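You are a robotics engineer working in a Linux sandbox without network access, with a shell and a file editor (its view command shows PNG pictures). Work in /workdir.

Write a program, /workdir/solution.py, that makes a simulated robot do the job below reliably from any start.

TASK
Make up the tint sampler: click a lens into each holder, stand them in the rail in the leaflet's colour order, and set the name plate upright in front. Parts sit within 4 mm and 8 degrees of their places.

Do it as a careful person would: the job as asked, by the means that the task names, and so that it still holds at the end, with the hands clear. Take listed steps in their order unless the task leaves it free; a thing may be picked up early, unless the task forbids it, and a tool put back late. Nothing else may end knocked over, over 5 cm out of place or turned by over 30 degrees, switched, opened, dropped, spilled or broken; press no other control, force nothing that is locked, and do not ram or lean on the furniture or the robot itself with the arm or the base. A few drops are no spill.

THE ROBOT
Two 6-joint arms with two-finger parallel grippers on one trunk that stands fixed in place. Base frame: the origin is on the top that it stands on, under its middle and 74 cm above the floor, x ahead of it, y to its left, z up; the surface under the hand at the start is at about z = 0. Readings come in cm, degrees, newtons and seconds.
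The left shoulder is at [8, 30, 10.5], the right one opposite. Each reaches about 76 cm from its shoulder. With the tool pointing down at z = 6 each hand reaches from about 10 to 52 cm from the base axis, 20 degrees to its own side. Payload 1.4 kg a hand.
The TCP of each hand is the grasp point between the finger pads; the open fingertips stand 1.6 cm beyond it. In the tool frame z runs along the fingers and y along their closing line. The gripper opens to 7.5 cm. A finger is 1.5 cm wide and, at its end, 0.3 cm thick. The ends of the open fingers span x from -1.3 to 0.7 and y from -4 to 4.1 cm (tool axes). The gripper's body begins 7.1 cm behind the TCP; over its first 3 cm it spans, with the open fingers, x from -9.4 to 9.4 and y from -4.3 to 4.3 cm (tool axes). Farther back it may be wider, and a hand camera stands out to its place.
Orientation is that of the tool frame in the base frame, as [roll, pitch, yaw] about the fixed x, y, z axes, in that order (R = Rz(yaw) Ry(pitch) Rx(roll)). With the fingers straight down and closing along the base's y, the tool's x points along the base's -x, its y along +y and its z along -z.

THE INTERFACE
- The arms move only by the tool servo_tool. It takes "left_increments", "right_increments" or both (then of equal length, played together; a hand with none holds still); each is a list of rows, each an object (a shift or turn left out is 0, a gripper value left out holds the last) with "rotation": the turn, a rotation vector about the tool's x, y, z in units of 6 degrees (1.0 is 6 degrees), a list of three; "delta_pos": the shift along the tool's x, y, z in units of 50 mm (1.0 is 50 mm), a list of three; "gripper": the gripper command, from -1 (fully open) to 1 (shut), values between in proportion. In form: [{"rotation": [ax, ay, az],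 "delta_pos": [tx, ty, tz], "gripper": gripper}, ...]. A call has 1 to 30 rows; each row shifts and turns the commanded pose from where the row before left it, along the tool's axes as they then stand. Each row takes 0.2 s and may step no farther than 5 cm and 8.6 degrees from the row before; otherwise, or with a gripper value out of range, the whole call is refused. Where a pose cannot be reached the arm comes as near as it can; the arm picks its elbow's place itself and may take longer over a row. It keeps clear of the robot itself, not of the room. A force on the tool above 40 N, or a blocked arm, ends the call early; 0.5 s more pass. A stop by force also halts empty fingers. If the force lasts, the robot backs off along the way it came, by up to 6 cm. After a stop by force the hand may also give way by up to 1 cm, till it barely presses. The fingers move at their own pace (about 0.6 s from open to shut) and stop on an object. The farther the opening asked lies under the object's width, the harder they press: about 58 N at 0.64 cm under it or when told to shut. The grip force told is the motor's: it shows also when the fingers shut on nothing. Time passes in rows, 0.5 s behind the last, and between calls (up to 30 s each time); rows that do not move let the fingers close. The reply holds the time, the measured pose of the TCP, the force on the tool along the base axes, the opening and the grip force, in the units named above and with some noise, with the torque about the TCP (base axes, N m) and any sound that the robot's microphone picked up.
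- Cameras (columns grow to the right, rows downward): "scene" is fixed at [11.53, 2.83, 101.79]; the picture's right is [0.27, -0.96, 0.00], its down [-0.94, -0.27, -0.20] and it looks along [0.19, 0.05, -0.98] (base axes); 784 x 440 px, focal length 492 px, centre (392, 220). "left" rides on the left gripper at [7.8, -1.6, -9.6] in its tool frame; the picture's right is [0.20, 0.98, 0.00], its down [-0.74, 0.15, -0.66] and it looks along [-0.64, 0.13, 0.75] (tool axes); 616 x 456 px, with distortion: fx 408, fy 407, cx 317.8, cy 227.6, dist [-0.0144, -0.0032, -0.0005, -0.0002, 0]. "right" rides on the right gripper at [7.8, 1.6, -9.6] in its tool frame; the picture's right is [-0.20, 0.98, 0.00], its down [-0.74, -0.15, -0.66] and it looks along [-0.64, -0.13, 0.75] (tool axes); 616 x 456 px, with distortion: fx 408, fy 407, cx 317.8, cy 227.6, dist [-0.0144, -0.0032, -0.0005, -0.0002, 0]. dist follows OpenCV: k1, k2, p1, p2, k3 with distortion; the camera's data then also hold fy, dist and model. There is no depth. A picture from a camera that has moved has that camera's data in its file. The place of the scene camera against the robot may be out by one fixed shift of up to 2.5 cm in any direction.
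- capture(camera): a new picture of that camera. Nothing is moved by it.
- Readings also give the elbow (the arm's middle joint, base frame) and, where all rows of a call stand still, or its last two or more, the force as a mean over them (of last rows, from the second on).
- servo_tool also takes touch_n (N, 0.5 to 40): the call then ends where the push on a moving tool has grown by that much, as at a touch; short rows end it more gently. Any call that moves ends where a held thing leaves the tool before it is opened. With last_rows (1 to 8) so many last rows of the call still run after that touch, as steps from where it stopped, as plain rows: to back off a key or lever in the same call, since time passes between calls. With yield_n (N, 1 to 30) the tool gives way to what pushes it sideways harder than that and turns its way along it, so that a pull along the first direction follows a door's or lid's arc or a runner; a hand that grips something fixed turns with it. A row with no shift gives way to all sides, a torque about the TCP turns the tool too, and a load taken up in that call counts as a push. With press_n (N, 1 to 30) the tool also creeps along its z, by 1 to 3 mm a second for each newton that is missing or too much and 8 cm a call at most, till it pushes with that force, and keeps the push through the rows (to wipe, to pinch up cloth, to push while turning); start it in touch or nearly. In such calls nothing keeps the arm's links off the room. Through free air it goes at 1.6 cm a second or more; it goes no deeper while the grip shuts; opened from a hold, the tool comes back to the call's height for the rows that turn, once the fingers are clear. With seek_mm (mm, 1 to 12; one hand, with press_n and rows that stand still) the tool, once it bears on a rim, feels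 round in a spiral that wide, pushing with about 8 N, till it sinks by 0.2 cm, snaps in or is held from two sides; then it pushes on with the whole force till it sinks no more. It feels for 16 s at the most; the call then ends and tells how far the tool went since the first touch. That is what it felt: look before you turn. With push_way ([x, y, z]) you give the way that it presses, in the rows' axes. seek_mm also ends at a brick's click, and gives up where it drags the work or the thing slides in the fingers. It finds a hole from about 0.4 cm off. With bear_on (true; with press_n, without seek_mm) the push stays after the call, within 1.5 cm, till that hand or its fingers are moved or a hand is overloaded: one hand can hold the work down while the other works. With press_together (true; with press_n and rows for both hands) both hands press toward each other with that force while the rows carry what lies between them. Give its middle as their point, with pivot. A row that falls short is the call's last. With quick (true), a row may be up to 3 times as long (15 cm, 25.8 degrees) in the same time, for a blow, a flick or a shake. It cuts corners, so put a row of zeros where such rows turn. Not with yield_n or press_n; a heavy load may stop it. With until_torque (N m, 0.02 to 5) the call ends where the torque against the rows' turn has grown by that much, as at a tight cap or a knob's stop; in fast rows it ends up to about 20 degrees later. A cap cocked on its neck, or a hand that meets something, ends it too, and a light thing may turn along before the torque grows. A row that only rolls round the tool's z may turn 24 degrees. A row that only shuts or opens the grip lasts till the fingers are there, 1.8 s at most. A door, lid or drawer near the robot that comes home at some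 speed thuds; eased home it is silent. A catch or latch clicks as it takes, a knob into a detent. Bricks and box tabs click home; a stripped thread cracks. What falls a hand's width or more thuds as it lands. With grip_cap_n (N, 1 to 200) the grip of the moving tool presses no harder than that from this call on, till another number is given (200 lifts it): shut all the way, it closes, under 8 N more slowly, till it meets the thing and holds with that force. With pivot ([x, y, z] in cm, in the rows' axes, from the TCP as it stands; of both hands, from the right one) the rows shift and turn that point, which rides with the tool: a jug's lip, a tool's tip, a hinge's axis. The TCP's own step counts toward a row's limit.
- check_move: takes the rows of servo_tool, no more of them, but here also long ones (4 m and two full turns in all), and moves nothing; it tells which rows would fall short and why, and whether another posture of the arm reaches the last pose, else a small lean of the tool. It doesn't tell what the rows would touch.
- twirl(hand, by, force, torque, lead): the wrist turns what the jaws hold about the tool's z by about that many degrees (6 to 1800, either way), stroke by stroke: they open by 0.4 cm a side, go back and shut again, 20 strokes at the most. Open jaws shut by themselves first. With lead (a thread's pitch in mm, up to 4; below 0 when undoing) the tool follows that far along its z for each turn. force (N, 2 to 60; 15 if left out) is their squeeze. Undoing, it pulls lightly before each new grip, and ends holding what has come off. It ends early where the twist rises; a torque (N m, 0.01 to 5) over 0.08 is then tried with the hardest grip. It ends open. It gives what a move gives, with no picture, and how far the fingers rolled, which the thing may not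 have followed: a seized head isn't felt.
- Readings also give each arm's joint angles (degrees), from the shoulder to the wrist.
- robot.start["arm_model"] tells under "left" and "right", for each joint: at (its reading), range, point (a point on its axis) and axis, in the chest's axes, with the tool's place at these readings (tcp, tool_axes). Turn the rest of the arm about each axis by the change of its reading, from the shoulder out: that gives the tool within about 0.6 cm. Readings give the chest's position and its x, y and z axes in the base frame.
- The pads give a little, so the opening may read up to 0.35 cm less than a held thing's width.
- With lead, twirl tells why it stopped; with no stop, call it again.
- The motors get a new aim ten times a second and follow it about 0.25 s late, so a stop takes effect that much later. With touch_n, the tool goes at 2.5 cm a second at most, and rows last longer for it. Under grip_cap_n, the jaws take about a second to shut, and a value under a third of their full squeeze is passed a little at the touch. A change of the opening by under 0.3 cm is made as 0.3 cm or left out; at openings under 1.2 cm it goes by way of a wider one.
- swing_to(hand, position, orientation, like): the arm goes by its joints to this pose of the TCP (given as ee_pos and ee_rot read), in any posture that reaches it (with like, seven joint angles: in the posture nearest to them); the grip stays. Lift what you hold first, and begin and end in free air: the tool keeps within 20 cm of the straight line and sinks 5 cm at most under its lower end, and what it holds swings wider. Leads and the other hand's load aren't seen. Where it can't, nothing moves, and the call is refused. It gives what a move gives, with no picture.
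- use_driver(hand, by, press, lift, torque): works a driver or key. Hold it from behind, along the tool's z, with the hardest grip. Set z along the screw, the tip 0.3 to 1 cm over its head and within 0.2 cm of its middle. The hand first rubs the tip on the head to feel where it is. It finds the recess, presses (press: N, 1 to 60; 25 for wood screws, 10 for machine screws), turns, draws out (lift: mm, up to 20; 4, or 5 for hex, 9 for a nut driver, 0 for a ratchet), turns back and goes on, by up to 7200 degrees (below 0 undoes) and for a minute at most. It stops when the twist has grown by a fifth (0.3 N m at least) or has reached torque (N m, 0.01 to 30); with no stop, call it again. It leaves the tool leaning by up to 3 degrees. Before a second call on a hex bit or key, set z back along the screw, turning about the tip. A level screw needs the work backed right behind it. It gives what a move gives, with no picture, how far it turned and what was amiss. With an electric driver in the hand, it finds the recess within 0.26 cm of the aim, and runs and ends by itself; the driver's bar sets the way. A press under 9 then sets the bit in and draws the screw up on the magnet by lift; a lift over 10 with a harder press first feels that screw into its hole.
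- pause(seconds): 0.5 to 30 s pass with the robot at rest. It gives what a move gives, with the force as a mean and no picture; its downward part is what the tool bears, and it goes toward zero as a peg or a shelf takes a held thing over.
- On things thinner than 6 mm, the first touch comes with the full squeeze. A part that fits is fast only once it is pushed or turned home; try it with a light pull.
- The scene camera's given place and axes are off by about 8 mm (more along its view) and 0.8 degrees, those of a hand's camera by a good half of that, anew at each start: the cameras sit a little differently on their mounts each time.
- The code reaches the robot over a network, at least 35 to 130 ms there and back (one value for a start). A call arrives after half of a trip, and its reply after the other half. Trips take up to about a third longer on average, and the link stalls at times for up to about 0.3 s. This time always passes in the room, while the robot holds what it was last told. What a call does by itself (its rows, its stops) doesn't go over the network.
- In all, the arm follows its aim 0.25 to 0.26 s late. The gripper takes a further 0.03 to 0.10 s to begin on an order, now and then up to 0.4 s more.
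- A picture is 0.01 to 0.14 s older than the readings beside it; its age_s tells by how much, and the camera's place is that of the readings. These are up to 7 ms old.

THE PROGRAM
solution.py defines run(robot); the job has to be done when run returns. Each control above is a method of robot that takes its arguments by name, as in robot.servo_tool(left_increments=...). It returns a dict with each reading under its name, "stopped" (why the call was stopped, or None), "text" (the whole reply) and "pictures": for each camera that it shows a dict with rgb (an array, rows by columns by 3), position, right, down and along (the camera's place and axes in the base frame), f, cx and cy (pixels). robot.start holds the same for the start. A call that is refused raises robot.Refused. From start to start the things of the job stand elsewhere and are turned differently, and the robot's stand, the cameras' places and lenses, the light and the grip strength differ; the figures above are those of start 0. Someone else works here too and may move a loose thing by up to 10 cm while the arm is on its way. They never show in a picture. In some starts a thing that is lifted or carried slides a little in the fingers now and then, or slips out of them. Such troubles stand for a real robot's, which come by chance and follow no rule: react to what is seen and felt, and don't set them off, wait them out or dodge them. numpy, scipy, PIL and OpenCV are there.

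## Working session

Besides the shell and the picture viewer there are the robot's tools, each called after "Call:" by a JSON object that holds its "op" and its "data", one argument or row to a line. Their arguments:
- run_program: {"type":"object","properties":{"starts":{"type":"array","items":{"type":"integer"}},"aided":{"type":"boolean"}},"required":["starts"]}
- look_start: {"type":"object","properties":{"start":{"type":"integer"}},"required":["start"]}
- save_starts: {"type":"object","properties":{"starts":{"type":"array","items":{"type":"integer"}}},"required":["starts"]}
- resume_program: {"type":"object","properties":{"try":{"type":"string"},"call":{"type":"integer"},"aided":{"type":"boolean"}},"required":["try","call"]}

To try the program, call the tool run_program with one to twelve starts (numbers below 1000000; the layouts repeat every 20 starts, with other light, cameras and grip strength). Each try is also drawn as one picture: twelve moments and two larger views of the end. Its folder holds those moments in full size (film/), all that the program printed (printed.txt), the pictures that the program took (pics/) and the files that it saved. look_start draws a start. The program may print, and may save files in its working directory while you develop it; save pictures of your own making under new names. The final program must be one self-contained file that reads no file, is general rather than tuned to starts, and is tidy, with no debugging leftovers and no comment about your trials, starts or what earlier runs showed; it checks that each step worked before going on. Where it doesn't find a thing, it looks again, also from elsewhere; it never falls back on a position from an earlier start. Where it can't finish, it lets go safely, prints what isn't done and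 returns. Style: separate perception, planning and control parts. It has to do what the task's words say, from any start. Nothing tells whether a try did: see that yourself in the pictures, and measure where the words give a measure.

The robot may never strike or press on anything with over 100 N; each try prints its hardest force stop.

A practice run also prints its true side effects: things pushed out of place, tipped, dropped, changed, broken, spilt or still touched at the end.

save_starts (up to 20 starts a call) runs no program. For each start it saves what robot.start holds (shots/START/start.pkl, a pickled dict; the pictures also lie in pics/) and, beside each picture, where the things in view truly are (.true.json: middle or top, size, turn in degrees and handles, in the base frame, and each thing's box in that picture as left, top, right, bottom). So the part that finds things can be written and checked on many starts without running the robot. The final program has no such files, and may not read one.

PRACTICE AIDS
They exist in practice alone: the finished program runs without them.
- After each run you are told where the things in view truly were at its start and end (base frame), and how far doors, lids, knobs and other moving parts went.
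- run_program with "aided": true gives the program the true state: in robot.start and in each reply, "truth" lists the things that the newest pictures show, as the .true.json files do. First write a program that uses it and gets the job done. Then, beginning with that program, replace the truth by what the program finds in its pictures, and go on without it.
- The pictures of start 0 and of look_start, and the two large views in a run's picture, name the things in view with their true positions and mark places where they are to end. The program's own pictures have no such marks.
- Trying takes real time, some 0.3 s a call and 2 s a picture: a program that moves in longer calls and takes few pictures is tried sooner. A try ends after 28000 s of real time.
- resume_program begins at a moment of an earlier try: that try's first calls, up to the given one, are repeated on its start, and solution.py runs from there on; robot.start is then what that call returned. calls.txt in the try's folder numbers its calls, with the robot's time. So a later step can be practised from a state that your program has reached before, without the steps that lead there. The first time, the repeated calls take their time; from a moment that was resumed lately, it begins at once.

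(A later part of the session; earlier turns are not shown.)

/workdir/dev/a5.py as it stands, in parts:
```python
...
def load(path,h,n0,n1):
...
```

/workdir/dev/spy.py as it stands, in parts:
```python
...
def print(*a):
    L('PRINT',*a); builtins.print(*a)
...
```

```bash
cd /workdir/dev; cat p8_job.py; cat spy.py cl.py pc.py
```

```text
# ======================================================================================
# Control: what the hands can do
# ======================================================================================

CLICK_FORCES = (13.0, 19.0, 25.0, 31.0)
SEATING_FORCE = 7.0
SEATED = np.array([0.3, 0.3, 0.3, 5.0, 5.0, 5.0])
IN_SLOT_SLACK = {Holder: (0.15, 0.05, 0.1, 0.0, 1.5, 1.0), Plate: (0.1, 0.05, 0.1, 1.5, 1.0, 1.0)}


class Hands:
    """Both arms.  One works while the other waits at its side, and each step is checked."""

    def __init__(self, arms, bench):
        self.arms, self.bench = arms, bench
        self.way_out = []

    def working(self):
        return [arm for arm in self.arms if not arm.parked]

    def take_turn(self, arm):
        for other in self.working():
            if other is not arm:
                self.park(other)
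        arm.parked = False

    def travel(self, arm, target, gap=None):
        self.take_turn(arm)
        gap = gap if arm.load is None else None
        arm.follow(route_to(arm, target, self.bench.bodies(), max(arm.gap, gap or 0.0)), gap=gap)

    def park(self, arm):
        self.travel(arm, arm.true.foot @ tool_pose((22.0, 7.0 * arm.outward, 12.0), 15.0 * arm.outward, 15.0))
        arm.parked = True

    def back_out(self, arm):
        """Leave a tight place by the way that was noted on going in."""
        while self.way_out:
            arm.slide(shifted(arm.tool(), self.way_out.pop()), free=False)

    def look(self, arm):
        sighting = self.bench.look(arm) or self.bench.look(arm)
        if sighting is None:
            raise Trouble(f'the {arm.side} camera does not show what was expected')
        if arm.load is not None and not self.is_holding(arm):
            raise Trouble(f'the {self.bench.held.name} has slipped out')
        return sighting

    def confirm(self, arm, thing):
        """Look, and make sure that the thing is still about where it was."""
        before = thing.middle()
        sighting = self.look(arm)
        if not thing.is_confirmed():
            thing.lost = True
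            raise Trouble(f'the {thing.name} is not where it was')
        if np.linalg.norm(thing.middle() - before) > 0.6:
            raise Trouble(f'the {thing.name} has been moved')
        return sighting

    def is_holding(self, arm):
        least, most = HOLDS[type(self.bench.held)].held_gaps
        return least < arm.gap < most

    def home_in(self, arm, target, thing=None, tolerance=FINE):
        """Bring the tool to a target that is worked out anew after each look."""
        for _ in range(4):
            arm.settle(target(), tolerance)
            self.confirm(arm, thing) if thing else self.look(arm)
            miss = np.abs(step_between(arm.tool(), target()) / tolerance).max()
            if miss < 1.4:
                return
        if miss > 2.5:
            raise Trouble(f'the {arm.side} arm does not come to rest in its place')

    def pick_up(self, thing, move):
        arm, grip = move.arm, move.grip
        if thing is self.bench.held:
            return
        self.travel(arm, thing.frame @ move.spin @ pose(place=Z * HOVER) @ grip, HOLDS[type(thing)].open_gap)
        self.confirm(arm, thing)
        self.way_out = [HOVER * thing.frame[:3, 2]]
        arm.slide(thing.frame @ move.spin @ pose(place=Z * 0.1) @ grip)
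        self.home_in(arm, lambda: thing.frame @ move.spin @ grip, thing, GRIPPING)
        arm.set_gap(0.0)
        least, most = HOLDS[type(thing)].held_gaps
        if not least < arm.gap < most:
            arm.set_gap(HOLDS[type(thing)].open_gap)
            raise Trouble(f'the fingers have missed the {thing.name}')
        held = inverse(arm.tool()) @ thing.frame @ move.spin
        arm.load = Body(thing.shape, nudged(inverse(grip), step_between(inverse(grip), held) * [1, 0, 1, 0, 1, 0]))
        self.bench.held, thing.placed = thing, False
        self.way_out = [thing.frame[:3, :3] @ step for step in way_in(thing.frame)]
        self.back_out(arm)

    def carry_over(self, arm, goal):
        self.travel(arm, hover_over(goal) @ inverse(arm.load.frame))

    def lowered(self, arm, goal, level):
        """The tool's pose that has the load over the goal, and the lower of load and fingers at this level."""
        tool = goal @ inverse(arm.load.frame)
        lowest = carry(tool, np.r_[hand_points(arm.gap), load_points(arm.load)])[:, 2].min()
        return shifted(tool, Z * (level - lowest))

    def let_go(self, arm):
        thing = self.bench.held
        thing.frame = arm.tool() @ arm.load.frame
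        arm.load = self.bench.held = None
        arm.set_gap(HOLDS[type(thing)].release_gap)
        return thing

    def set_down(self, arm, goal):
        """Lay the load on a free part of the board."""
        self.carry_over(arm, goal)
        self.look(arm)
        if distance_to(carry(goal, arm.load.shape.probes[:, 1]), self.bench.bodies()) < 0.3:
            raise Trouble('the free place on the board is taken')
        self.way_out = [HOVER * Z]
        arm.slide(self.lowered(arm, goal, BOARD_TOP + 0.05))
        thing = self.let_go(arm)
        thing.frame = flat_pose(*thing.frame[:2, 3], goal[2, 3], yaw_of(thing.frame))
        self.back_out(arm)
        self.confirm(arm, thing)

    def lay_in(self, arm, holder, goal):
        """Let the held lens drop into the mouth of the holder's ring."""
        def over_ring(height):
            return self.lowered(arm, holder.frame @ spin, BOARD_TOP + HOLDER_THICKNESS + height)

        spin = inverse(holder.frame) @ goal
        self.carry_over(arm, goal)
        self.confirm(arm, holder)
        self.way_out = [2.0 * Z]
        arm.slide(over_ring(0.2))
        self.home_in(arm, lambda: over_ring(0.12), holder)
        self.bench.fill(holder, self.let_go(arm))
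        self.back_out(arm)

    def check_lens(self, arm, holder):
        if tint_distance(tint_of(self.confirm(arm, holder), holder), holder.tint) > 0.45:
            self.bench.empty(holder)
            raise Trouble('the lens is not in its holder')

    def click(self, arm, holder, touch):
        """Press on the middle of the lens, harder by steps, till it snaps in."""
        self.travel(arm, shifted(holder.frame @ touch, 2.0 * Z), 0.0)
        self.check_lens(arm, holder)
        self.way_out = [2.5 * Z]
        arm.slide(shifted(holder.frame @ touch, 0.35 * Z))
        self.home_in(arm, lambda: shifted(holder.frame @ touch, 0.3 * Z), holder, FAIR)
        arm.heard = ''
        for force in CLICK_FORCES:
            arm.press(holder.frame @ touch, carry(inverse(touch), Z * LENS_TOP), -Z * force)
            if 'snap' in arm.heard:
                holder.clicked = True
                break
        self.back_out(arm)
        self.check_lens(arm, holder)
        if not holder.clicked:
            raise Trouble('the lens has not clicked')

    def insert(self, arm, goal):
        """Slide the load down its slot, and let go once it is seen to be home."""
        def tool_at(offset):
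            return goal @ pose(place=offset) @ lean @ inverse(arm.load.frame)

        kind = type(self.bench.held)
        lean, down, (entry, *onward) = INSERTIONS[kind]
        self.carry_over(arm, goal)
        self.look(arm)
        self.way_out = [goal[:3, :3] @ way_in(goal)[0]]
        arm.slide(tool_at(entry + 0.1 * Z))
        for _ in range(3):
            self.home_in(arm, lambda: tool_at(entry))
            self.way_out.append(goal[:3, :3] @ entry)
            for offset in onward:
                arm.slide(tool_at(offset), pace=0.3, free=False)
            arm.press(goal @ inverse(arm.load.frame), arm.load.frame[:3, 3], goal[:3, :3] @ down * SEATING_FORCE)
            self.look(arm)
            self.way_out.pop()
            if step_between(goal, arm.tool() @ arm.load.frame)[:3] @ -down < 0.3:
                break
            arm.slide(tool_at(entry), free=False)
        else:
            raise Trouble(f'the {kind.name} does not go home')
        thing = self.let_go(arm)
        thing.slack, thing.placed = np.array(IN_SLOT_SLACK[kind]), True
        self.back_out(arm)
        self.confirm(arm, thing)

    def recover(self):
        """After a trouble, take note of a load that has gone, and get clear."""
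        for arm in self.working():
            arm.send([], 2)
            if arm.load is not None and not self.is_holding(arm):
                thing = self.bench.held
                thing.frame, thing.lost = arm.tool() @ arm.load.frame, True
                arm.load = self.bench.held = None
            self.back_out(arm)


# ======================================================================================
# The job
# ======================================================================================

MOST_TROUBLES = 8

# Places to look at on an arm's own side: x, y outward, and how far the hand is swung outward.
SURVEY = ((-14.5, 9, -15), (-14.5, 22, 15), (-14.5, 33, 30), (-1.5, 31, 0), (-14.5, 0, 0))
WIDER_SURVEY = ((-17, 28, -30), (-17, 17, 40), (-17, 6, 30), (-14, 37, -40), (-1.5, 31, -35), (-9, 14, 0),
                (-9, 25, -40), (-1.5, 36, 35), (-17, -4, -20), (-17, 22, -50))
# Poses for reading the leaflet: x, y outward, yaw outward and pitch.
READING = ((-6, 3, -10, 58), (-8, 9, -5, 35), (-6, 3, -10, 45), (-8, 3, 15, 40), (-8, 9, -40, 40))


class Job:
    def __init__(self, robot):
        self.arms = [Arm(robot, 'right'), Arm(robot, 'left')]
        self.bench = Bench()
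        self.planner = Planner(self.arms, self.bench)
        self.hands = Hands(self.arms, self.bench)

    def carry_out(self):
        for arm in self.arms:
            self.get_bearings(arm)
            self.look_round([(arm, spot) for spot in SURVEY], lambda: False)
        self.look_round(itertools.product(self.arms[::-1], WIDER_SURVEY),
                        lambda: not any(map(self.bench.missing, (Lens, Holder, Plate))))
        self.read_leaflet()
        while True:
            thing, step = self.next_step()
            if thing is None:
                return
            try:
                step(thing)
            except Trouble as trouble:
                thing.troubles += 1
                print(f'Trying again: {trouble}.')
                self.hands.recover()

    def get_bearings(self, arm):
        """Find the arm's camera on its hand, then the stand, first roughly and then exactly."""
        self.hands.take_turn(arm)
        has_camera, sightings = arm.find_own_camera(), []
        for x, y, yaw in ((27.0, 27.0, 0.0), (25.0, 14.0, -15.0)):
            arm.slide(tool_pose((x, y * arm.outward, 13.0), yaw * arm.outward), pace=2.0, gap=0.0)
            has_camera = has_camera or arm.find_own_camera()
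            sightings.append(Sighting(arm.view(), arm.true.camera()))
        arm.true.refer_to(rough_stand_pose(sightings))
        for y, swing in ((17, 0), (17, 25), (17, -25), (10, 0), (24, 0), (12, 30), (22, -30)):
            tool = viewpoint(arm, np.array([-8.0, y * arm.outward, 1.0]), self.bench.bodies(), swing)
            if tool is not None:
                self.hands.travel(arm, tool)
                if has_camera and self.bench.first_look(arm):
                    return
        raise Trouble(f'the {arm.side} camera does not find the stand')

    def look_round(self, spots, is_done):
        for arm, (x, y, swing) in spots:
            if is_done():
                break
            place = np.array([x, y * arm.outward, BOARD_TOP])
            tool = viewpoint(arm, place, self.bench.bodies(), swing * arm.outward)
            if tool is not None:
                self.hands.travel(arm, tool, 0.0)
                self.bench.look(arm)

    def read_leaflet(self):
        lenses = self.bench.all(Lens)
        for arm, (x, y, yaw, pitch) in itertools.product(sorted(self.arms, key=lambda arm: arm.parked), READING):
            tool = tool_pose((x, y * arm.outward, 13.0), yaw * arm.outward, pitch)
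            if lenses and posture_for(arm, tool)[1] < np.inf:
                self.hands.travel(arm, tool, 0.0)
                printed = leaflet_tints(Sighting(arm.view(), arm.true.camera()))
                slots = None if printed is None else slots_by_colour([lens.tint for lens in lenses], printed)
                if slots is not None:
                    for lens, slot in zip(lenses, slots):
                        lens.slot = slot
                    return
        raise Trouble('the colour order cannot be read from the leaflet')

    def next_step(self):
        """The thing to see to next, and the step for it, in the order of the task."""
        things = [thing for thing in self.bench.things if thing.troubles < MOST_TROUBLES]
        holders = [thing for thing in things if isinstance(thing, Holder)]
        lenses = [thing for thing in things if isinstance(thing, Lens) and thing.slot is not None]
        empty = [holder for holder in holders if holder.lens is None]
        for thing in things:
            if thing.lost:
                return thing, self.find_again
        for holder in holders:
            if holder.lens is not None and not holder.clicked:
                return holder, lambda holder: self.hands.click(*self.planner.press(holder))
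        if lenses and empty:
            lens, holder = min(self.planner.pairs(lenses, empty), key=lambda pair: pair[0] is not self.bench.held)
            return lens, lambda lens: self.bring(lens, holder.frame @ LENS_DROP, holder)
        for kind in (Holder, Plate):
            waiting = [thing for thing in things if isinstance(thing, kind) and goal_of(thing) is not None
                       and not is_home(thing)]
            if waiting:
                thing = min(waiting, key=lambda thing: (thing is not self.bench.held,
                                                        self.planner.move(thing, goal_of(thing)).cost))
                return thing, lambda thing: self.bring(thing, goal_of(thing))
        return None, None

    def bring(self, thing, goal, holder=None):
        move, is_last = self.planner.next_move(thing, goal)
        self.hands.pick_up(thing, move)
        if not is_last:
            thing.troubles += 1
            self.hands.set_down(move.arm, move.goal)
        elif holder is None:
            self.hands.insert(move.arm, move.goal)
        else:
            self.hands.lay_in(move.arm, holder, move.goal)

    def find_again(self, thing):
        """Look round where the thing was last, then over all the board."""
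        place = thing.middle()
        arms = sorted(self.arms, key=lambda arm: bearing(arm, place)[1] + 15 * arm.parked)
        near = [(arms[0], (place[0], place[1] * arms[0].outward, swing)) for swing in (0, 40, -40)]
        farther = sorted(itertools.product(arms, SURVEY + WIDER_SURVEY), key=lambda spot: (
            spot[0] is not arms[0], np.hypot(spot[1][0] - place[0], spot[1][1] * spot[0].outward - place[1])))
        self.look_round(near + farther, lambda: not thing.lost)
        if thing.lost:
            thing.troubles += MOST_TROUBLES // 2
            raise Trouble(f'the {thing.name} is not to be found')

    def leave(self):
        """Put down what is still held, and take the hands away."""
        self.hands.recover()
        for arm in self.arms:
            if arm.load is not None:
                moves = (self.planner.move(self.bench.held, frame) for frame in self.planner.free_places(self.bench.held))
                self.hands.set_down(arm, next(move for move in moves if move.arm).goal)
        for arm in self.hands.working():
            self.hands.park(arm)

    def left_undone(self):
        holders = self.bench.all(Holder)
        counts = (('lenses are not clicked in', SLOTS - sum(holder.clicked for holder in holders)),
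                  ('holders are not in the rail', SLOTS - sum(map(is_home, holders))),
                  ('name plate is not in its place', 1 - sum(map(is_home, self.bench.all(Plate)))))
        return [f'{count} {what}' for what, count in counts if count]


def goal_of(thing):
    if isinstance(thing, Plate):
        return PLATE_GOAL
    return slot_goal(thing.lens.slot) if thing.clicked else None


def is_home(thing):
    if thing.lost or not thing.placed:
        return False
    turns = (0, 180) if isinstance(thing, Plate) else (0,)
    return any((np.abs(step_between(goal_of(thing) @ flat_pose(0, 0, 0, yaw), thing.frame)) < SEATED).all() for yaw in turns)


def run(robot):
    job = Job(robot)
    for part in (job.carry_out, job.leave):
        try:
            part()
        except Trouble as trouble:
            print(f'Giving up: {trouble}.')
    undone = job.left_undone()
    print('Not done: ' + '; '.join(undone) + '.' if undone else 'The tint sampler is made up.')


import pickle,builtins,time
np.set_printoptions(precision=2,suppress=True,linewidth=200)
_f=None; _spy=None; _rec=[]
def L(*a):
    global _f
    _f=_f or open("log.txt","w"); builtins.print(f'[{len(_spy.log) if _spy else 0}]',*a,file=_f,flush=True)
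def print(*a):
    L('PRINT',*a); builtins.print(*a)
class Spy:
    def __init__(s,r): s.r=r; s.start=r.start; s.log=[]; s.Refused=r.Refused
    def __getattr__(s,n):
        f=getattr(s.r,n)
        def g(**k):
            o=f(**k); p=dict(o)
            if n=='capture': p['pictures']={c:{a:b for a,b in d.items() if a!='rgb'} for c,d in o['pictures'].items()}
            s.log.append((n,k,p))
            if o.get('stopped') or o.get('heard'): L('REPLY',o.get('stopped'),o.get('heard'))
            return o
        return g
def _d(x):
    if isinstance(x,Thing): return f'{x.name}{x.slot if not getattr(x,"lens",None) else x.lens.slot}@{x.frame[:3,3]}/{yaw_of(x.frame):.0f}'
    if isinstance(x,Arm): return x.side
    if isinstance(x,Move): return f'move({x.arm.side} {x.cost:.1f} pitch {"-" if x.grip is None else round(np.degrees(np.arcsin(-x.grip[2,0])))})'
    if isinstance(x,np.ndarray) and x.shape==(4,4): return f'{x[:3,3]}/{yaw_of(x):.0f}'
    return '' if callable(x) else str(x)
def _wrap(cls,name,after=None,before=True):
    f=getattr(cls,name)
    def g(s,*a,**k):
        if before: L(name.upper(),*map(_d,a))
        r=f(s,*a,**k)
        if after: after(s,r,*a,**k)
        return r
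    setattr(cls,name,g)
for _n in ('pick_up','set_down','lay_in','click','insert','recover','park'): _wrap(Hands,_n)
_wrap(Job,'find_again'); _wrap(Bench,'admit'); _wrap(Job,'read_leaflet',lambda s,r:L('slots',[_d(l) for l in s.bench.all(Lens)]))
_wrap(Bench,'recognise',lambda s,r,t:L(' recognise',_d(t),round(t.support,2),t.tints,r) if r or not s.missing(type(t)) else 0,False)
_wrap(Bench,'first_look',lambda s,r,a:L('first',a.side,r),False)
_wrap(Arm,'find_own_camera',lambda s,r:L('mount',s.side,r),False)
_wrap(Arm,'settle',lambda s,r,*a,**k:L(' settled',round(r,1)),False)
_wrap(Arm,'press',lambda s,r,t,p,f:L(' press',round(np.linalg.norm(f)),'force',s.force,'off',carry(s.tool(),p)-carry(t,p),s.heard[-10:]),False)
_wrap(Hands,'let_go',lambda s,r,a:L(' let go',_d(r),'' if isinstance(r,Lens) else step_between(goal_of(r),r.frame)),False)
_wrap(Hands,'confirm',lambda s,r,a,t:L('  confirmed',_d(t),round(t.support,2),t.seen,step_between(goal_of(t),t.frame) if t.placed else '',tint_of(r,t) if getattr(t,'lens',None) and t.frame[2,3]<2 else ''),False)
_look=Bench.look
def _look2(s,arm):
    T=arm.tool(); ld=arm.load and arm.load.frame; st=[(t.name,t.frame,t.lost,t is s.held) for t in s.things]; cov=arm.true.camera_covariance()
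    r=_look(s,arm)
    L('  look',arm.side,'FAILED' if r is None else step_between(T,arm.tool()),*(['load',step_between(ld,arm.load.frame),round(arm.load.support,2),round(arm.gap,2)] if arm.load else []),*['LOST '+_d(t) for t in s.things if t.lost])
    _rec.append(dict(call=len(_spy.log),side=arm.side,before=T,tool=arm.tool(),cov=cov,mount=arm.true.mount,gap=arm.gap,load0=ld,load=arm.load and arm.load.frame,held=s.held and s.held.name,things0=st,things=[(t.name,t.frame,t.lost,t is s.held,getattr(t,'lens',None) is not None,t.support,t.seen) for t in s.things],props=[(p.shape.solids[0].corners,p.frame) for p in s.props]))
    return r
Bench.look=_look2
_run=run
def run(robot):
    global _spy
    _spy=Spy(robot); t0=time.process_time()
    try: _run(_spy)
    finally:
        L('cpu',round(time.process_time()-t0)); pickle.dump((robot.start,_spy.log),open('log.pkl','wb')); pickle.dump(_rec,open('looks.pkl','wb'))
import pickle,sys,glob,numpy as np
np.set_printoptions(precision=2,suppress=True,linewidth=200)
d=glob.glob('../runs/*'+sys.argv[1])[-1]; start,log=pickle.load(open(d+'/log.pkl','rb'))
for i in range(int(sys.argv[2]),int(sys.argv[3])+1):
    n,k,o=log[i-1]
    if n=='capture': print(i,'capture',[(t['name'][-10:],t['centre'],t.get('yaw'),t.get('tilt')) for t in o.get('truth',[]) if len(sys.argv)>4 and sys.argv[4] in t['name']]); continue
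    s='left' if 'left_increments' in k else 'right'
    print(i,len(k[s+'_increments']),np.array(o[s+'_ee_pos']),np.array(o[s+'_ee_rot']),'F',np.array(o.get(s+'_mean force',o[s+'_force'])),'M',np.array(o[s+'_moment']),o[s+'_finger_gap'],o['stopped'] or '',o.get('heard') or '')
"""pc.py run call call ... : montage (m1.png) of the captures at these log numbers; option -o draws the model's edges"""
import pickle,sys,glob,os,cv2,numpy as np,mont
def files(d):
    start,log=pickle.load(open(d+'/log.pkl','rb'))
    fs=sorted((f for f in glob.glob(d+'/pics/*.png') if not os.path.basename(f).startswith('000')),key=lambda f:int(os.path.basename(f).split('_')[0]))
    idx=[i+1 for i,e in enumerate(log) if e[0]=='capture']
    assert len(idx)==len(fs),(len(idx),len(fs))
    return dict(zip(idx,fs)),log
def picture(F,log,c):
    side=log[c-1][1]['camera']; p=dict(log[c-1][2]['pictures'][side]); p['rgb']=cv2.imread(F[c])[:,:,::-1].copy(); return p
def scene(S,r):
    B=[S.Body(S.StandShape(),r.get('stand',np.eye(4)))]
    for name,f,lost,held,filled,sup,seen in r['things']:
        sh={'lens':S.Lens.bare,'holder':S.Holder.filled if filled else S.Holder.bare,'name plate':S.Plate.bare}[name]
        if held: B.append(S.Body(sh,r['tool']@r['load']))
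        elif not lost: B.append(S.Body(sh,f))
    return B
if __name__=='__main__':
    a=sys.argv[1:]; ov='-o' in a; a=[x for x in a if x!='-o']; d=glob.glob('../runs/*'+a[0])[-1] if not os.path.isdir(a[0]) else a[0]
    F,log=files(d); ims=[]; R={r['call']:r for r in pickle.load(open(d+'/looks.pkl','rb'))}
    for c in map(int,a[1:]):
        im=cv2.imread(F[c])[::-1,::-1].copy()
        if ov and c in R:
            import core as S,dbg
            r=R[c]; v=S.View(picture(F,log,c)); S.block_fingers(v,r['mount'],r['gap']); im=dbg.overlay(S,v,r['tool']@r['mount'],scene(S,r),scale=1)
        cv2.putText(im,str(c),(4,20),0,0.7,(0,255,255),2); ims.append(im)
    n=len(ims); mont.mont(ims,'m1.png',min(n,3) if n!=4 else 2,False,float(os.environ.get('SC',0.7 if n>2 else 1.0)))
```

```bash
cd /workdir; ls runs/015_start120 | head -20; ls runs | tail
```

```text
calls.txt
film
film.png
log.pkl
log.txt
looks.pkl
pics
printed.txt
solution.py
014_start108
014_start109
014_start110
014_start112
014_start114
014_start117
014_start118
014_start119
015_start120
015_start121
```

```bash
cd /workdir/runs/015_start120; grep -n "" log.txt | awk -F: '{print}' | sed -n '1,60p' | cut -c1-190; echo ...; grep -n "INSERT" log.txt | head; tail -2 log.txt; wc -l calls.txt; tail -3 calls.txt
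```

```text
1:[6] mount right True
2:[12] first right True
3:[14] ADMIT holderNone@[-12.07  -8.41   0.9 ]/-3
4:[14]   look right [ 0.13 -0.14  0.16  0.52  0.29  0.15]
5:[16] ADMIT holderNone@[-12.09 -16.82   0.9 ]/4
6:[16] ADMIT holderNone@[-12.07 -25.21   0.9 ]/-2
7:[16] ADMIT lensNone@[ -4.98 -34.49   2.3 ]/3
8:[16] ADMIT lensNone@[ -4.99 -27.01   2.3 ]/-6
9:[16]   look right [ 0.02  0.02  0.09  0.02  0.34 -0.1 ]
10:[18] ADMIT lensNone@[  2.52 -27.02   2.3 ]/-6
11:[18] ADMIT name plateNone@[-14.98 -34.48   0.9 ]/-0
12:[18]   look right [ 0.07  0.03  0.03 -0.   -0.07  0.02]
13:[20]   look right [ 0.01 -0.   -0.01 -0.02  0.   -0.04]
14:[22] ADMIT holderNone@[-12.01  16.66   0.9 ]/-4
15:[22] ADMIT holderNone@[-12.01  24.96   0.9 ]/3
16:[22] ADMIT holderNone@[-12.05   8.34   0.9 ]/2
17:[22] ADMIT holderNone@[-12.08   0.     0.9 ]/-0
18:[22]   look right [-0.02 -0.02  0.05  0.16  0.04  0.22]
19:[22] PARK right
20:[29] mount left True
21:[35] first left True
22:[37]   look left [ 0.76 -0.17  0.12 -0.25  0.1  -0.07]
23:[39]   look left [-0.16  0.01 -0.02 -0.04 -0.08 -0.23]
24:[41] ADMIT lensNone@[-4.93 34.49  2.3 ]/-6
25:[41] ADMIT lensNone@[-4.95 27.    2.3 ]/0
26:[41] ADMIT lensNone@[ 2.54 34.5   2.3 ]/-6
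27:[41]   look left [-0.15 -0.15  0.1  -0.07  0.21  0.09]
28:[43] ADMIT lensNone@[ 2.47 26.97  2.3 ]/-6
29:[43]   look left [-0.03  0.08 -0.08 -0.04  0.02 -0.06]
30:[45]   look left [-0.05  0.08  0.04  0.14  0.04 -0.02]
31:[45] READ_LEAFLET
32:[47] slots ['lens3@[ -5.   -34.51   2.3 ]/3', 'lens5@[ -4.99 -27.01   2.3 ]/-6', 'lens1@[  2.49 -26.99   2.3 ]/-6', 'lens6@[-5.01 34.46  2.3 ]/-6', 'lens2@[-5.01 26.96  2.3 ]/0', 'lens0@[
33:[47] PICK_UP lens2@[-5.01 26.96  2.3 ]/0 move(left 0.3 pitch 0)
34:[49]   look left [-0.02  0.12 -0.01 -0.02 -0.2  -0.05]
35:[49]   confirmed lens2@[-5.01 26.99  2.3 ]/0 1.0 56  
36:[51]  settled 0.9
37:[52]   look left [ 0.   -0.01  0.01  0.01  0.01  0.03]
38:[52]   confirmed lens2@[-5.   27.01  2.3 ]/0 1.0 56  
39:[55] LAY_IN left holderNone@[-12.13  16.76   0.9 ]/-4 [-12.13  16.76   2.21]/-10
40:[57]   look left [ 0.06  0.04 -0.   -0.03  0.06 -0.03] load [-0.01  0.03  0.05  0.58  0.08  0.  ] 0.84 4.0
41:[57]   confirmed holderNone@[-12.11  16.78   0.9 ]/-4 0.91 67  
42:[61]  settled 0.6
43:[62]   look left [ 0.01 -0.01 -0.02  0.04 -0.02 -0.03] load [ 0.    0.    0.    0.05 -0.    0.  ] 0.76 4.0
44:[62]   confirmed holderNone@[-12.11  16.77   0.9 ]/-4 0.75 52  
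45:[64]  let go lens2@[-12.11  16.79   2.35]/-9 
46:[65] CLICK left holder2@[-12.11  16.77   0.9 ]/-4 [ 0.55 -0.06  2.46]/174
47:[67]   look left [-0.03  0.    0.02 -0.02 -0.09  0.03]
48:[67]   confirmed holder2@[-12.12  16.8    0.9 ]/-4 0.89 63  [0.23 1.02 0.68]
49:[68]  settled 0.3
50:[69]   look left [ 0.02  0.    0.01 -0.03  0.07  0.03]
51:[69]   confirmed holder2@[-12.11  16.8    0.9 ]/-4 0.8 65  [0.22 1.   0.66]
52:[70]  press 13 force [ 1.04 -0.51 14.83] off [ 0.05 -0.04 -0.02] 
53:[71] REPLY None snap
54:[71]  press 19 force [ 0.59 -0.31 20.78] off [ 0.02 -0.04 -0.13] snap
55:[73]   look left [-0.02  0.01 -0.01 -0.02 -0.06  0.02]
56:[73]   confirmed holder2@[-12.13  16.8    0.9 ]/-4 0.92 61  [0.24 1.03 0.68]
57:[73] PICK_UP lens6@[-4.99 34.54  2.3 ]/-6 move(left 0.3 pitch 0)
58:[75]   look left [-0.04 -0.03 -0.05  0.09 -0.12  0.04]
59:[75]   confirmed lens6@[-5.03 34.46  2.3 ]/-6 1.0 56  
60:[77]  settled 0.3
...
363:[476] INSERT left [5.14 5.8  9.09]/0
373:[491] INSERT left [5.14 5.8  9.09]/0
379:[495] INSERT left [5.14 5.8  9.09]/0
385:[499] INSERT left [5.14 5.8  9.09]/0
391:[503] INSERT left [5.14 5.8  9.09]/0
397:[507] INSERT left [5.14 5.8  9.09]/0
403:[511] INSERT left [5.14 5.8  9.09]/0
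409:[515] INSERT left [5.14 5.8  9.09]/0
585:[657] INSERT right [5.14 0.   9.09]/0
591:[662] INSERT right [5.14 0.   9.09]/0
[731]   confirmed holder3@[-11.61 -23.88   0.9 ]/0 0.99 79  [0.84 1.23 0.43]
[731] cpu 266
731 calls.txt
729 1216.5 s servo_tool
730 1219.1 s servo_tool
731 1219.1 s capture
```

```bash
cd /workdir/dev; python3 - <<'E'
import pickle
start,log=pickle.load(open('../runs/015_start120/log.pkl','rb'))
for t in start['truth']: print(t)
E
```

```text
{'name': 'black lens holder', 'centre': [28.7, 32.1, 1.3], 'size': [5.3, 10.6, 0.8], 'yaw': -87.0, 'tilt': 0, 'foot_top_z': [0.9, 1.7]}
{'name': 'black lens holder', 'centre': [28.7, 24.0, 1.3], 'size': [5.3, 10.6, 0.8], 'yaw': -94.0, 'tilt': 0, 'foot_top_z': [0.9, 1.7]}
{'name': 'black lens holder', 'centre': [28.7, 15.3, 1.3], 'size': [5.3, 10.6, 0.8], 'yaw': -88.0, 'tilt': 0, 'foot_top_z': [0.9, 1.7]}
{'name': 'black lens holder', 'centre': [28.7, 7.0, 1.3], 'size': [5.3, 10.6, 0.8], 'yaw': -90.0, 'tilt': 0, 'foot_top_z': [0.9, 1.7]}
{'name': 'black lens holder', 'centre': [28.7, -1.3, 1.3], 'size': [5.3, 10.6, 0.8], 'yaw': -93.0, 'tilt': 0, 'foot_top_z': [0.9, 1.7]}
{'name': 'black lens holder', 'centre': [28.7, -10.0, 1.3], 'size': [5.3, 10.6, 0.8], 'yaw': -86.0, 'tilt': 0, 'foot_top_z': [0.9, 1.7]}
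{'name': 'black lens holder', 'centre': [28.7, -18.1, 1.3], 'size': [5.3, 10.6, 0.8], 'yaw': -92.0, 'tilt': 0, 'foot_top_z': [0.9, 1.7]}
{'name': 'cream name plate', 'centre': [28.5, -27.5, 2.6], 'size': [12.0, 0.3, 3.4], 'yaw': 0.0, 'tilt': 0, 'foot_top_z': [0.9, 4.3]}
{'name': 'yellow lens', 'centre': [46.0, 41.5, 2.3], 'size': [4.2, 4.2, 0.4], 'yaw': -90.0, 'tilt': 0, 'foot_top_z': [2.1, 2.5]}
{'name': 'orange lens', 'centre': [46.0, -20.0, 2.3], 'size': [4.2, 4.2, 0.4], 'yaw': -90.0, 'tilt': 0, 'foot_top_z': [2.1, 2.5]}
{'name': 'pink lens', 'centre': [38.5, 34.0, 2.3], 'size': [4.2, 4.2, 0.4], 'yaw': -90.0, 'tilt': 0, 'foot_top_z': [2.1, 2.5]}
{'name': 'purple lens', 'centre': [38.5, -27.5, 2.3], 'size': [4.2, 4.2, 0.4], 'yaw': -90.0, 'tilt': 0, 'foot_top_z': [2.1, 2.5]}
{'name': 'blue lens', 'centre': [46.0, 34.0, 2.3], 'size': [4.2, 4.2, 0.4], 'yaw': -90.0, 'tilt': 0, 'foot_top_z': [2.1, 2.5]}
{'name': 'green lens', 'centre': [38.5, -20.0, 2.3], 'size': [4.2, 4.2, 0.4], 'yaw': -90.0, 'tilt': 0, 'foot_top_z': [2.1, 2.5]}
{'name': 'grey lens', 'centre': [38.5, 41.5, 2.3], 'size': [4.2, 4.2, 0.4], 'yaw': -90.0, 'tilt': 0, 'foot_top_z': [2.1, 2.5]}
{'name': 'oak sample stand', 'centre': [43.5, 7.0, 3.5], 'size': [42.0, 10.0, 5.3], 'yaw': -90.0, 'tilt': 0, 'foot_top_z': [0.9, 6.2]}
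```

```bash
cd /workdir/runs/015_start120; sed -n '340,380p' log.txt | cut -c1-200; cd ../015_start121; grep -n "PICK_UP holder" log.txt | head -3; L=$(grep -n "PICK_UP holder" log.txt | head -1 | cut -d: -f1); sed -n "$L,+50p" log.txt | cut -c1-200
```

```text
[454]   look left [-0.03 -0.03 -0.    0.12 -0.09  0.05] load [ 0.03  0.03 -0.01  0.64 -0.33 -0.  ] 0.93 4.03 LOST lens1@[-12.27  -9.01   2.3 ]/5
[454]   confirmed holderNone@[-12.12   8.38   0.9 ]/2 0.81 75  
[456]  settled 0.7
[457]   look left [-0.    0.03  0.01 -0.05  0.01 -0.04] load [-0.01  0.01 -0.    0.01 -0.01 -0.  ] 0.83 4.03 LOST lens1@[-12.27  -9.01   2.3 ]/5
[457]   confirmed holderNone@[-12.12   8.38   0.9 ]/2 0.8 60  
[459]  let go lens0@[-12.1    8.37   2.18]/-27 
[460] CLICK left holder0@[-12.12   8.38   0.9 ]/2 [ 0.49 -0.27  2.46]/151
[462]   look left [-0.01  0.02 -0.01 -0.04 -0.02 -0.  ] LOST lens1@[-12.27  -9.01   2.3 ]/5
[462]   confirmed holder0@[-12.08   8.41   0.9 ]/3 0.86 63  [0.17 0.33 1.82]
[463]  settled 0.7
[464]   look left [-0.   -0.01 -0.   -0.    0.    0.01] LOST lens1@[-12.27  -9.01   2.3 ]/5
[464]   confirmed holder0@[-12.08   8.42   0.9 ]/3 0.82 65  [0.17 0.32 1.77]
[465]  press 13 force [ 1.53 -0.69 15.82] off [ 0.04 -0.05 -0.03] 
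[466] REPLY None snap
[466]  press 19 force [ 0.97 -0.67 21.43] off [ 0.07 -0.07 -0.13] snap
[468]   look left [ 0.    0.01  0.02 -0.03  0.04 -0.01] LOST lens1@[-12.27  -9.01   2.3 ]/5
[468]   confirmed holder0@[-12.09   8.42   0.9 ]/3 0.86 64  [0.2  0.35 1.84]
[468] PICK_UP holder2@[-12.12  16.79   0.9 ]/-4 move(left 0.4 pitch 0)
[470]   look left [ 0.01  0.   -0.    0.    0.03  0.01] LOST lens1@[-12.27  -9.01   2.3 ]/5
[470]   confirmed holder2@[-12.14  16.78   0.9 ]/-4 0.68 87  [0.24 0.92 0.62]
[472]  settled 0.7
[473]   look left [-0.03  0.01  0.01 -0.03 -0.04 -0.02] LOST lens1@[-12.27  -9.01   2.3 ]/5
[473]   confirmed holder2@[-12.12  16.75   0.9 ]/-4 0.74 80  [0.17 0.88 0.58]
[476] INSERT left [5.14 5.8  9.09]/0
[478]   look left [-0.07 -0.12  0.11  0.21 -0.31 -0.06] load [ 0.02  0.01  0.   -0.03  0.02 -0.22] 0.86 1.3 LOST lens1@[-12.27  -9.01   2.3 ]/5
[482]  settled 0.8
[483]   look left [ 0.02  0.05  0.01 -0.14  0.17  0.37] load [ 0.    0.   -0.    0.   -0.04 -0.01] 0.9 1.3 LOST lens1@[-12.27  -9.01   2.3 ]/5
[486]  press 7 force [3.21 1.29 5.27] off [-0.32 -0.06 -0.33] snap
[487]   look left FAILED load [ 0.06  0.01 -0.06  0.12 -0.11 -0.97] 0.51 1.3 LOST lens1@[-12.27  -9.01   2.3 ]/5
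[488]   look left FAILED load [ 0.   -0.    0.    0.02 -0.01 -0.03] 0.51 1.3 LOST lens1@[-12.27  -9.01   2.3 ]/5
[488] PRINT Trying again: the left camera does not show what was expected.
[488] RECOVER
[491] PICK_UP holder2@[-12.12  16.75   0.9 ]/-4 move(left 0.0 pitch -)
[491] INSERT left [5.14 5.8  9.09]/0
[493]   look left FAILED load [ 0.22  0.01  0.13 -0.   -8.59 -0.13] 0.86 1.3 LOST lens1@[-12.27  -9.01   2.3 ]/5
[494]   look left FAILED load [ 0.    0.   -0.   -0.   -0.    0.02] 0.84 1.3 LOST lens1@[-12.27  -9.01   2.3 ]/5
[494] PRINT Trying again: the left camera does not show what was expected.
[494] RECOVER
[495] PICK_UP holder2@[-12.12  16.75   0.9 ]/-4 move(left 0.0 pitch -)
[495] INSERT left [5.14 5.8  9.09]/0
[497]   look left FAILED load [-0.    0.   -0.   -0.    0.   -0.02] 0.9 1.3 LOST lens1@[-12.27  -9.01   2.3 ]/5
768:[1144] PICK_UP holder5@[-12.08 -16.69   0.9 ]/4 move(right 0.4 pitch 0)
787:[1179] PICK_UP holder5@[-12.09 -16.78   0.9 ]/4 move(right 0.0 pitch -)
793:[1183] PICK_UP holder5@[-12.09 -16.78   0.9 ]/4 move(right 0.0 pitch -)
[1144] PICK_UP holder5@[-12.08 -16.69   0.9 ]/4 move(right 0.4 pitch 0)
[1146]   look right [ 0.04 -0.03 -0.01  0.07  0.08 -0.03] LOST lens1@[-12.28 -25.34   2.3 ]/3 LOST lens0@[-12.4   16.44   2.3 ]/3 LOST lens4@[-12.27  16.93   2.37]/-35
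[1146]   confirmed holder5@[-12.09 -16.8    0.9 ]/4 0.94 83  [1.47 0.5  1.1 ]
[1147]  settled 1.0
[1148]   look right [-0.01 -0.    0.01 -0.    0.    0.02] LOST lens1@[-12.28 -25.34   2.3 ]/3 LOST lens0@[-12.4   16.44   2.3 ]/3 LOST lens4@[-12.27  16.93   2.37]/-35
[1148]   confirmed holder5@[-12.09 -16.78   0.9 ]/4 0.65 80  [1.33 0.32 0.91]
[1151] INSERT right [  5.14 -11.6    9.09]/0
[1153]   look right [ 0.16  0.11 -0.13 -0.2   0.12 -0.1 ] load [ 0.02 -0.01  0.   -0.03 -0.04  0.17] 0.96 1.29 LOST lens1@[-12.28 -25.34   2.3 ]/3 LOST lens0@[-12.4   16.44   2.3 ]/3 LOST lens4@[-12.2
[1156]  settled 0.9
[1157]   look right [-0.06 -0.07  0.01  0.12 -0.02  0.03] load [ 0.   -0.01  0.   -0.03 -0.07 -0.01] 0.94 1.29 LOST lens1@[-12.28 -25.34   2.3 ]/3 LOST lens0@[-12.4   16.44   2.3 ]/3 LOST lens4@[-12.2
[1159]  settled 0.8
[1160]   look right [-0.03 -0.02  0.01  0.03 -0.01 -0.03] load [ 0.13 -0.01 -0.14  0.1  -1.92  0.48] 0.88 1.29 LOST lens1@[-12.28 -25.34   2.3 ]/3 LOST lens0@[-12.4   16.44   2.3 ]/3 LOST lens4@[-12.2
[1170]  settled 0.9
[1171]   look right [ 0.   -0.03  0.01  0.08  0.04 -0.06] load [-0.   -0.   -0.   -0.01 -0.01  0.02] 0.88 1.29 LOST lens1@[-12.28 -25.34   2.3 ]/3 LOST lens0@[-12.4   16.44   2.3 ]/3 LOST lens4@[-12.2
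[1174]  press 7 force [ 3.82 -1.12  4.44] off [-0.06 -0.02 -0.4 ] snap
[1175]   look right FAILED load [0. 0. 0. 0. 0. 0.] 0.48 1.29 LOST lens1@[-12.28 -25.34   2.3 ]/3 LOST lens0@[-12.4   16.44   2.3 ]/3 LOST lens4@[-12.27  16.93   2.37]/-35
[1176]   look right FAILED load [0. 0. 0. 0. 0. 0.] 0.47 1.29 LOST lens1@[-12.28 -25.34   2.3 ]/3 LOST lens0@[-12.4   16.44   2.3 ]/3 LOST lens4@[-12.27  16.93   2.37]/-35
[1176] PRINT Trying again: the right camera does not show what was expected.
[1176] RECOVER
[1179] PICK_UP holder5@[-12.09 -16.78   0.9 ]/4 move(right 0.0 pitch -)
[1179] INSERT right [  5.14 -11.6    9.09]/0
[1181]   look right FAILED load [ 0.11 -0.02  0.17  0.06 -5.2  -0.38] 0.94 1.31 LOST lens1@[-12.28 -25.34   2.3 ]/3 LOST lens0@[-12.4   16.44   2.3 ]/3 LOST lens4@[-12.27  16.93   2.37]/-35
[1182]   look right FAILED load [-0.   -0.   -0.   -0.    0.01 -0.01] 0.92 1.31 LOST lens1@[-12.28 -25.34   2.3 ]/3 LOST lens0@[-12.4   16.44   2.3 ]/3 LOST lens4@[-12.27  16.93   2.37]/-35
[1182] PRINT Trying again: the right camera does not show what was expected.
[1182] RECOVER
[1183] PICK_UP holder5@[-12.09 -16.78   0.9 ]/4 move(right 0.0 pitch -)
[1183] INSERT right [  5.14 -11.6    9.09]/0
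[1185]   look right FAILED load [ 0.   -0.   -0.    0.01  0.01  0.01] 0.92 1.31 LOST lens1@[-12.28 -25.34   2.3 ]/3 LOST lens0@[-12.4   16.44   2.3 ]/3 LOST lens4@[-12.27  16.93   2.37]/-35
[1186]   look right FAILED load [-0.   -0.   -0.   -0.    0.01 -0.02] 0.92 1.31 LOST lens1@[-12.28 -25.34   2.3 ]/3 LOST lens0@[-12.4   16.44   2.3 ]/3 LOST lens4@[-12.27  16.93   2.37]/-35
[1186] PRINT Trying again: the right camera does not show what was expected.
[1186] RECOVER
[1187] PICK_UP holder5@[-12.09 -16.78   0.9 ]/4 move(right 0.0 pitch -)
[1187] INSERT right [  5.14 -11.6    9.09]/0
[1189]   look right FAILED load [-0.   -0.   -0.    0.02  0.02 -0.01] 0.9 1.31 LOST lens1@[-12.28 -25.34   2.3 ]/3 LOST lens0@[-12.4   16.44   2.3 ]/3 LOST lens4@[-12.27  16.93   2.37]/-35
[1190]   look right FAILED load [ 0.   -0.   -0.    0.01  0.02 -0.02] 0.9 1.31 LOST lens1@[-12.28 -25.34   2.3 ]/3 LOST lens0@[-12.4   16.44   2.3 ]/3 LOST lens4@[-12.27  16.93   2.37]/-35
[1190] PRINT Trying again: the right camera does not show what was expected.
[1190] RECOVER
[1191] PICK_UP holder5@[-12.09 -16.78   0.9 ]/4 move(right 0.0 pitch -)
[1191] INSERT right [  5.14 -11.6    9.09]/0
[1193]   look right FAILED load [-0.   -0.   -0.    0.01  0.02  0.02] 0.9 1.31 LOST lens1@[-12.28 -25.34   2.3 ]/3 LOST lens0@[-12.4   16.44   2.3 ]/3 LOST lens4@[-12.27  16.93   2.37]/-35
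[1194]   look right FAILED load [-0.   -0.   -0.    0.    0.02 -0.  ] 0.9 1.31 LOST lens1@[-12.28 -25.34   2.3 ]/3 LOST lens0@[-12.4   16.44   2.3 ]/3 LOST lens4@[-12.27  16.93   2.37]/-35
[1194] PRINT Trying again: the right camera does not show what was expected.
[1194] RECOVER
[1195] PICK_UP holder5@[-12.09 -16.78   0.9 ]/4 move(right 0.0 pitch -)
[1195] INSERT right [  5.14 -11.6    9.09]/0
[1197]   look right FAILED load [-0.   -0.   -0.    0.    0.02  0.  ] 0.94 1.3 LOST lens1@[-12.28 -25.34   2.3 ]/3 LOST lens0@[-12.4   16.44   2.3 ]/3 LOST lens4@[-12.27  16.93   2.37]/-35
[1198]   look right FAILED load [ 0.   -0.   -0.    0.    0.02 -0.01] 0.92 1.3 LOST lens1@[-12.28 -25.34   2.3 ]/3 LOST lens0@[-12.4   16.44   2.3 ]/3 LOST lens4@[-12.27  16.93   2.37]/-35
[1198] PRINT Trying again: the right camera does not show what was expected.
[1198] RECOVER
[1199] PICK_UP holder5@[-12.09 -16.78   0.9 ]/4 move(right 0.0 pitch -)
[1199] INSERT right [  5.14 -11.6    9.09]/0
```

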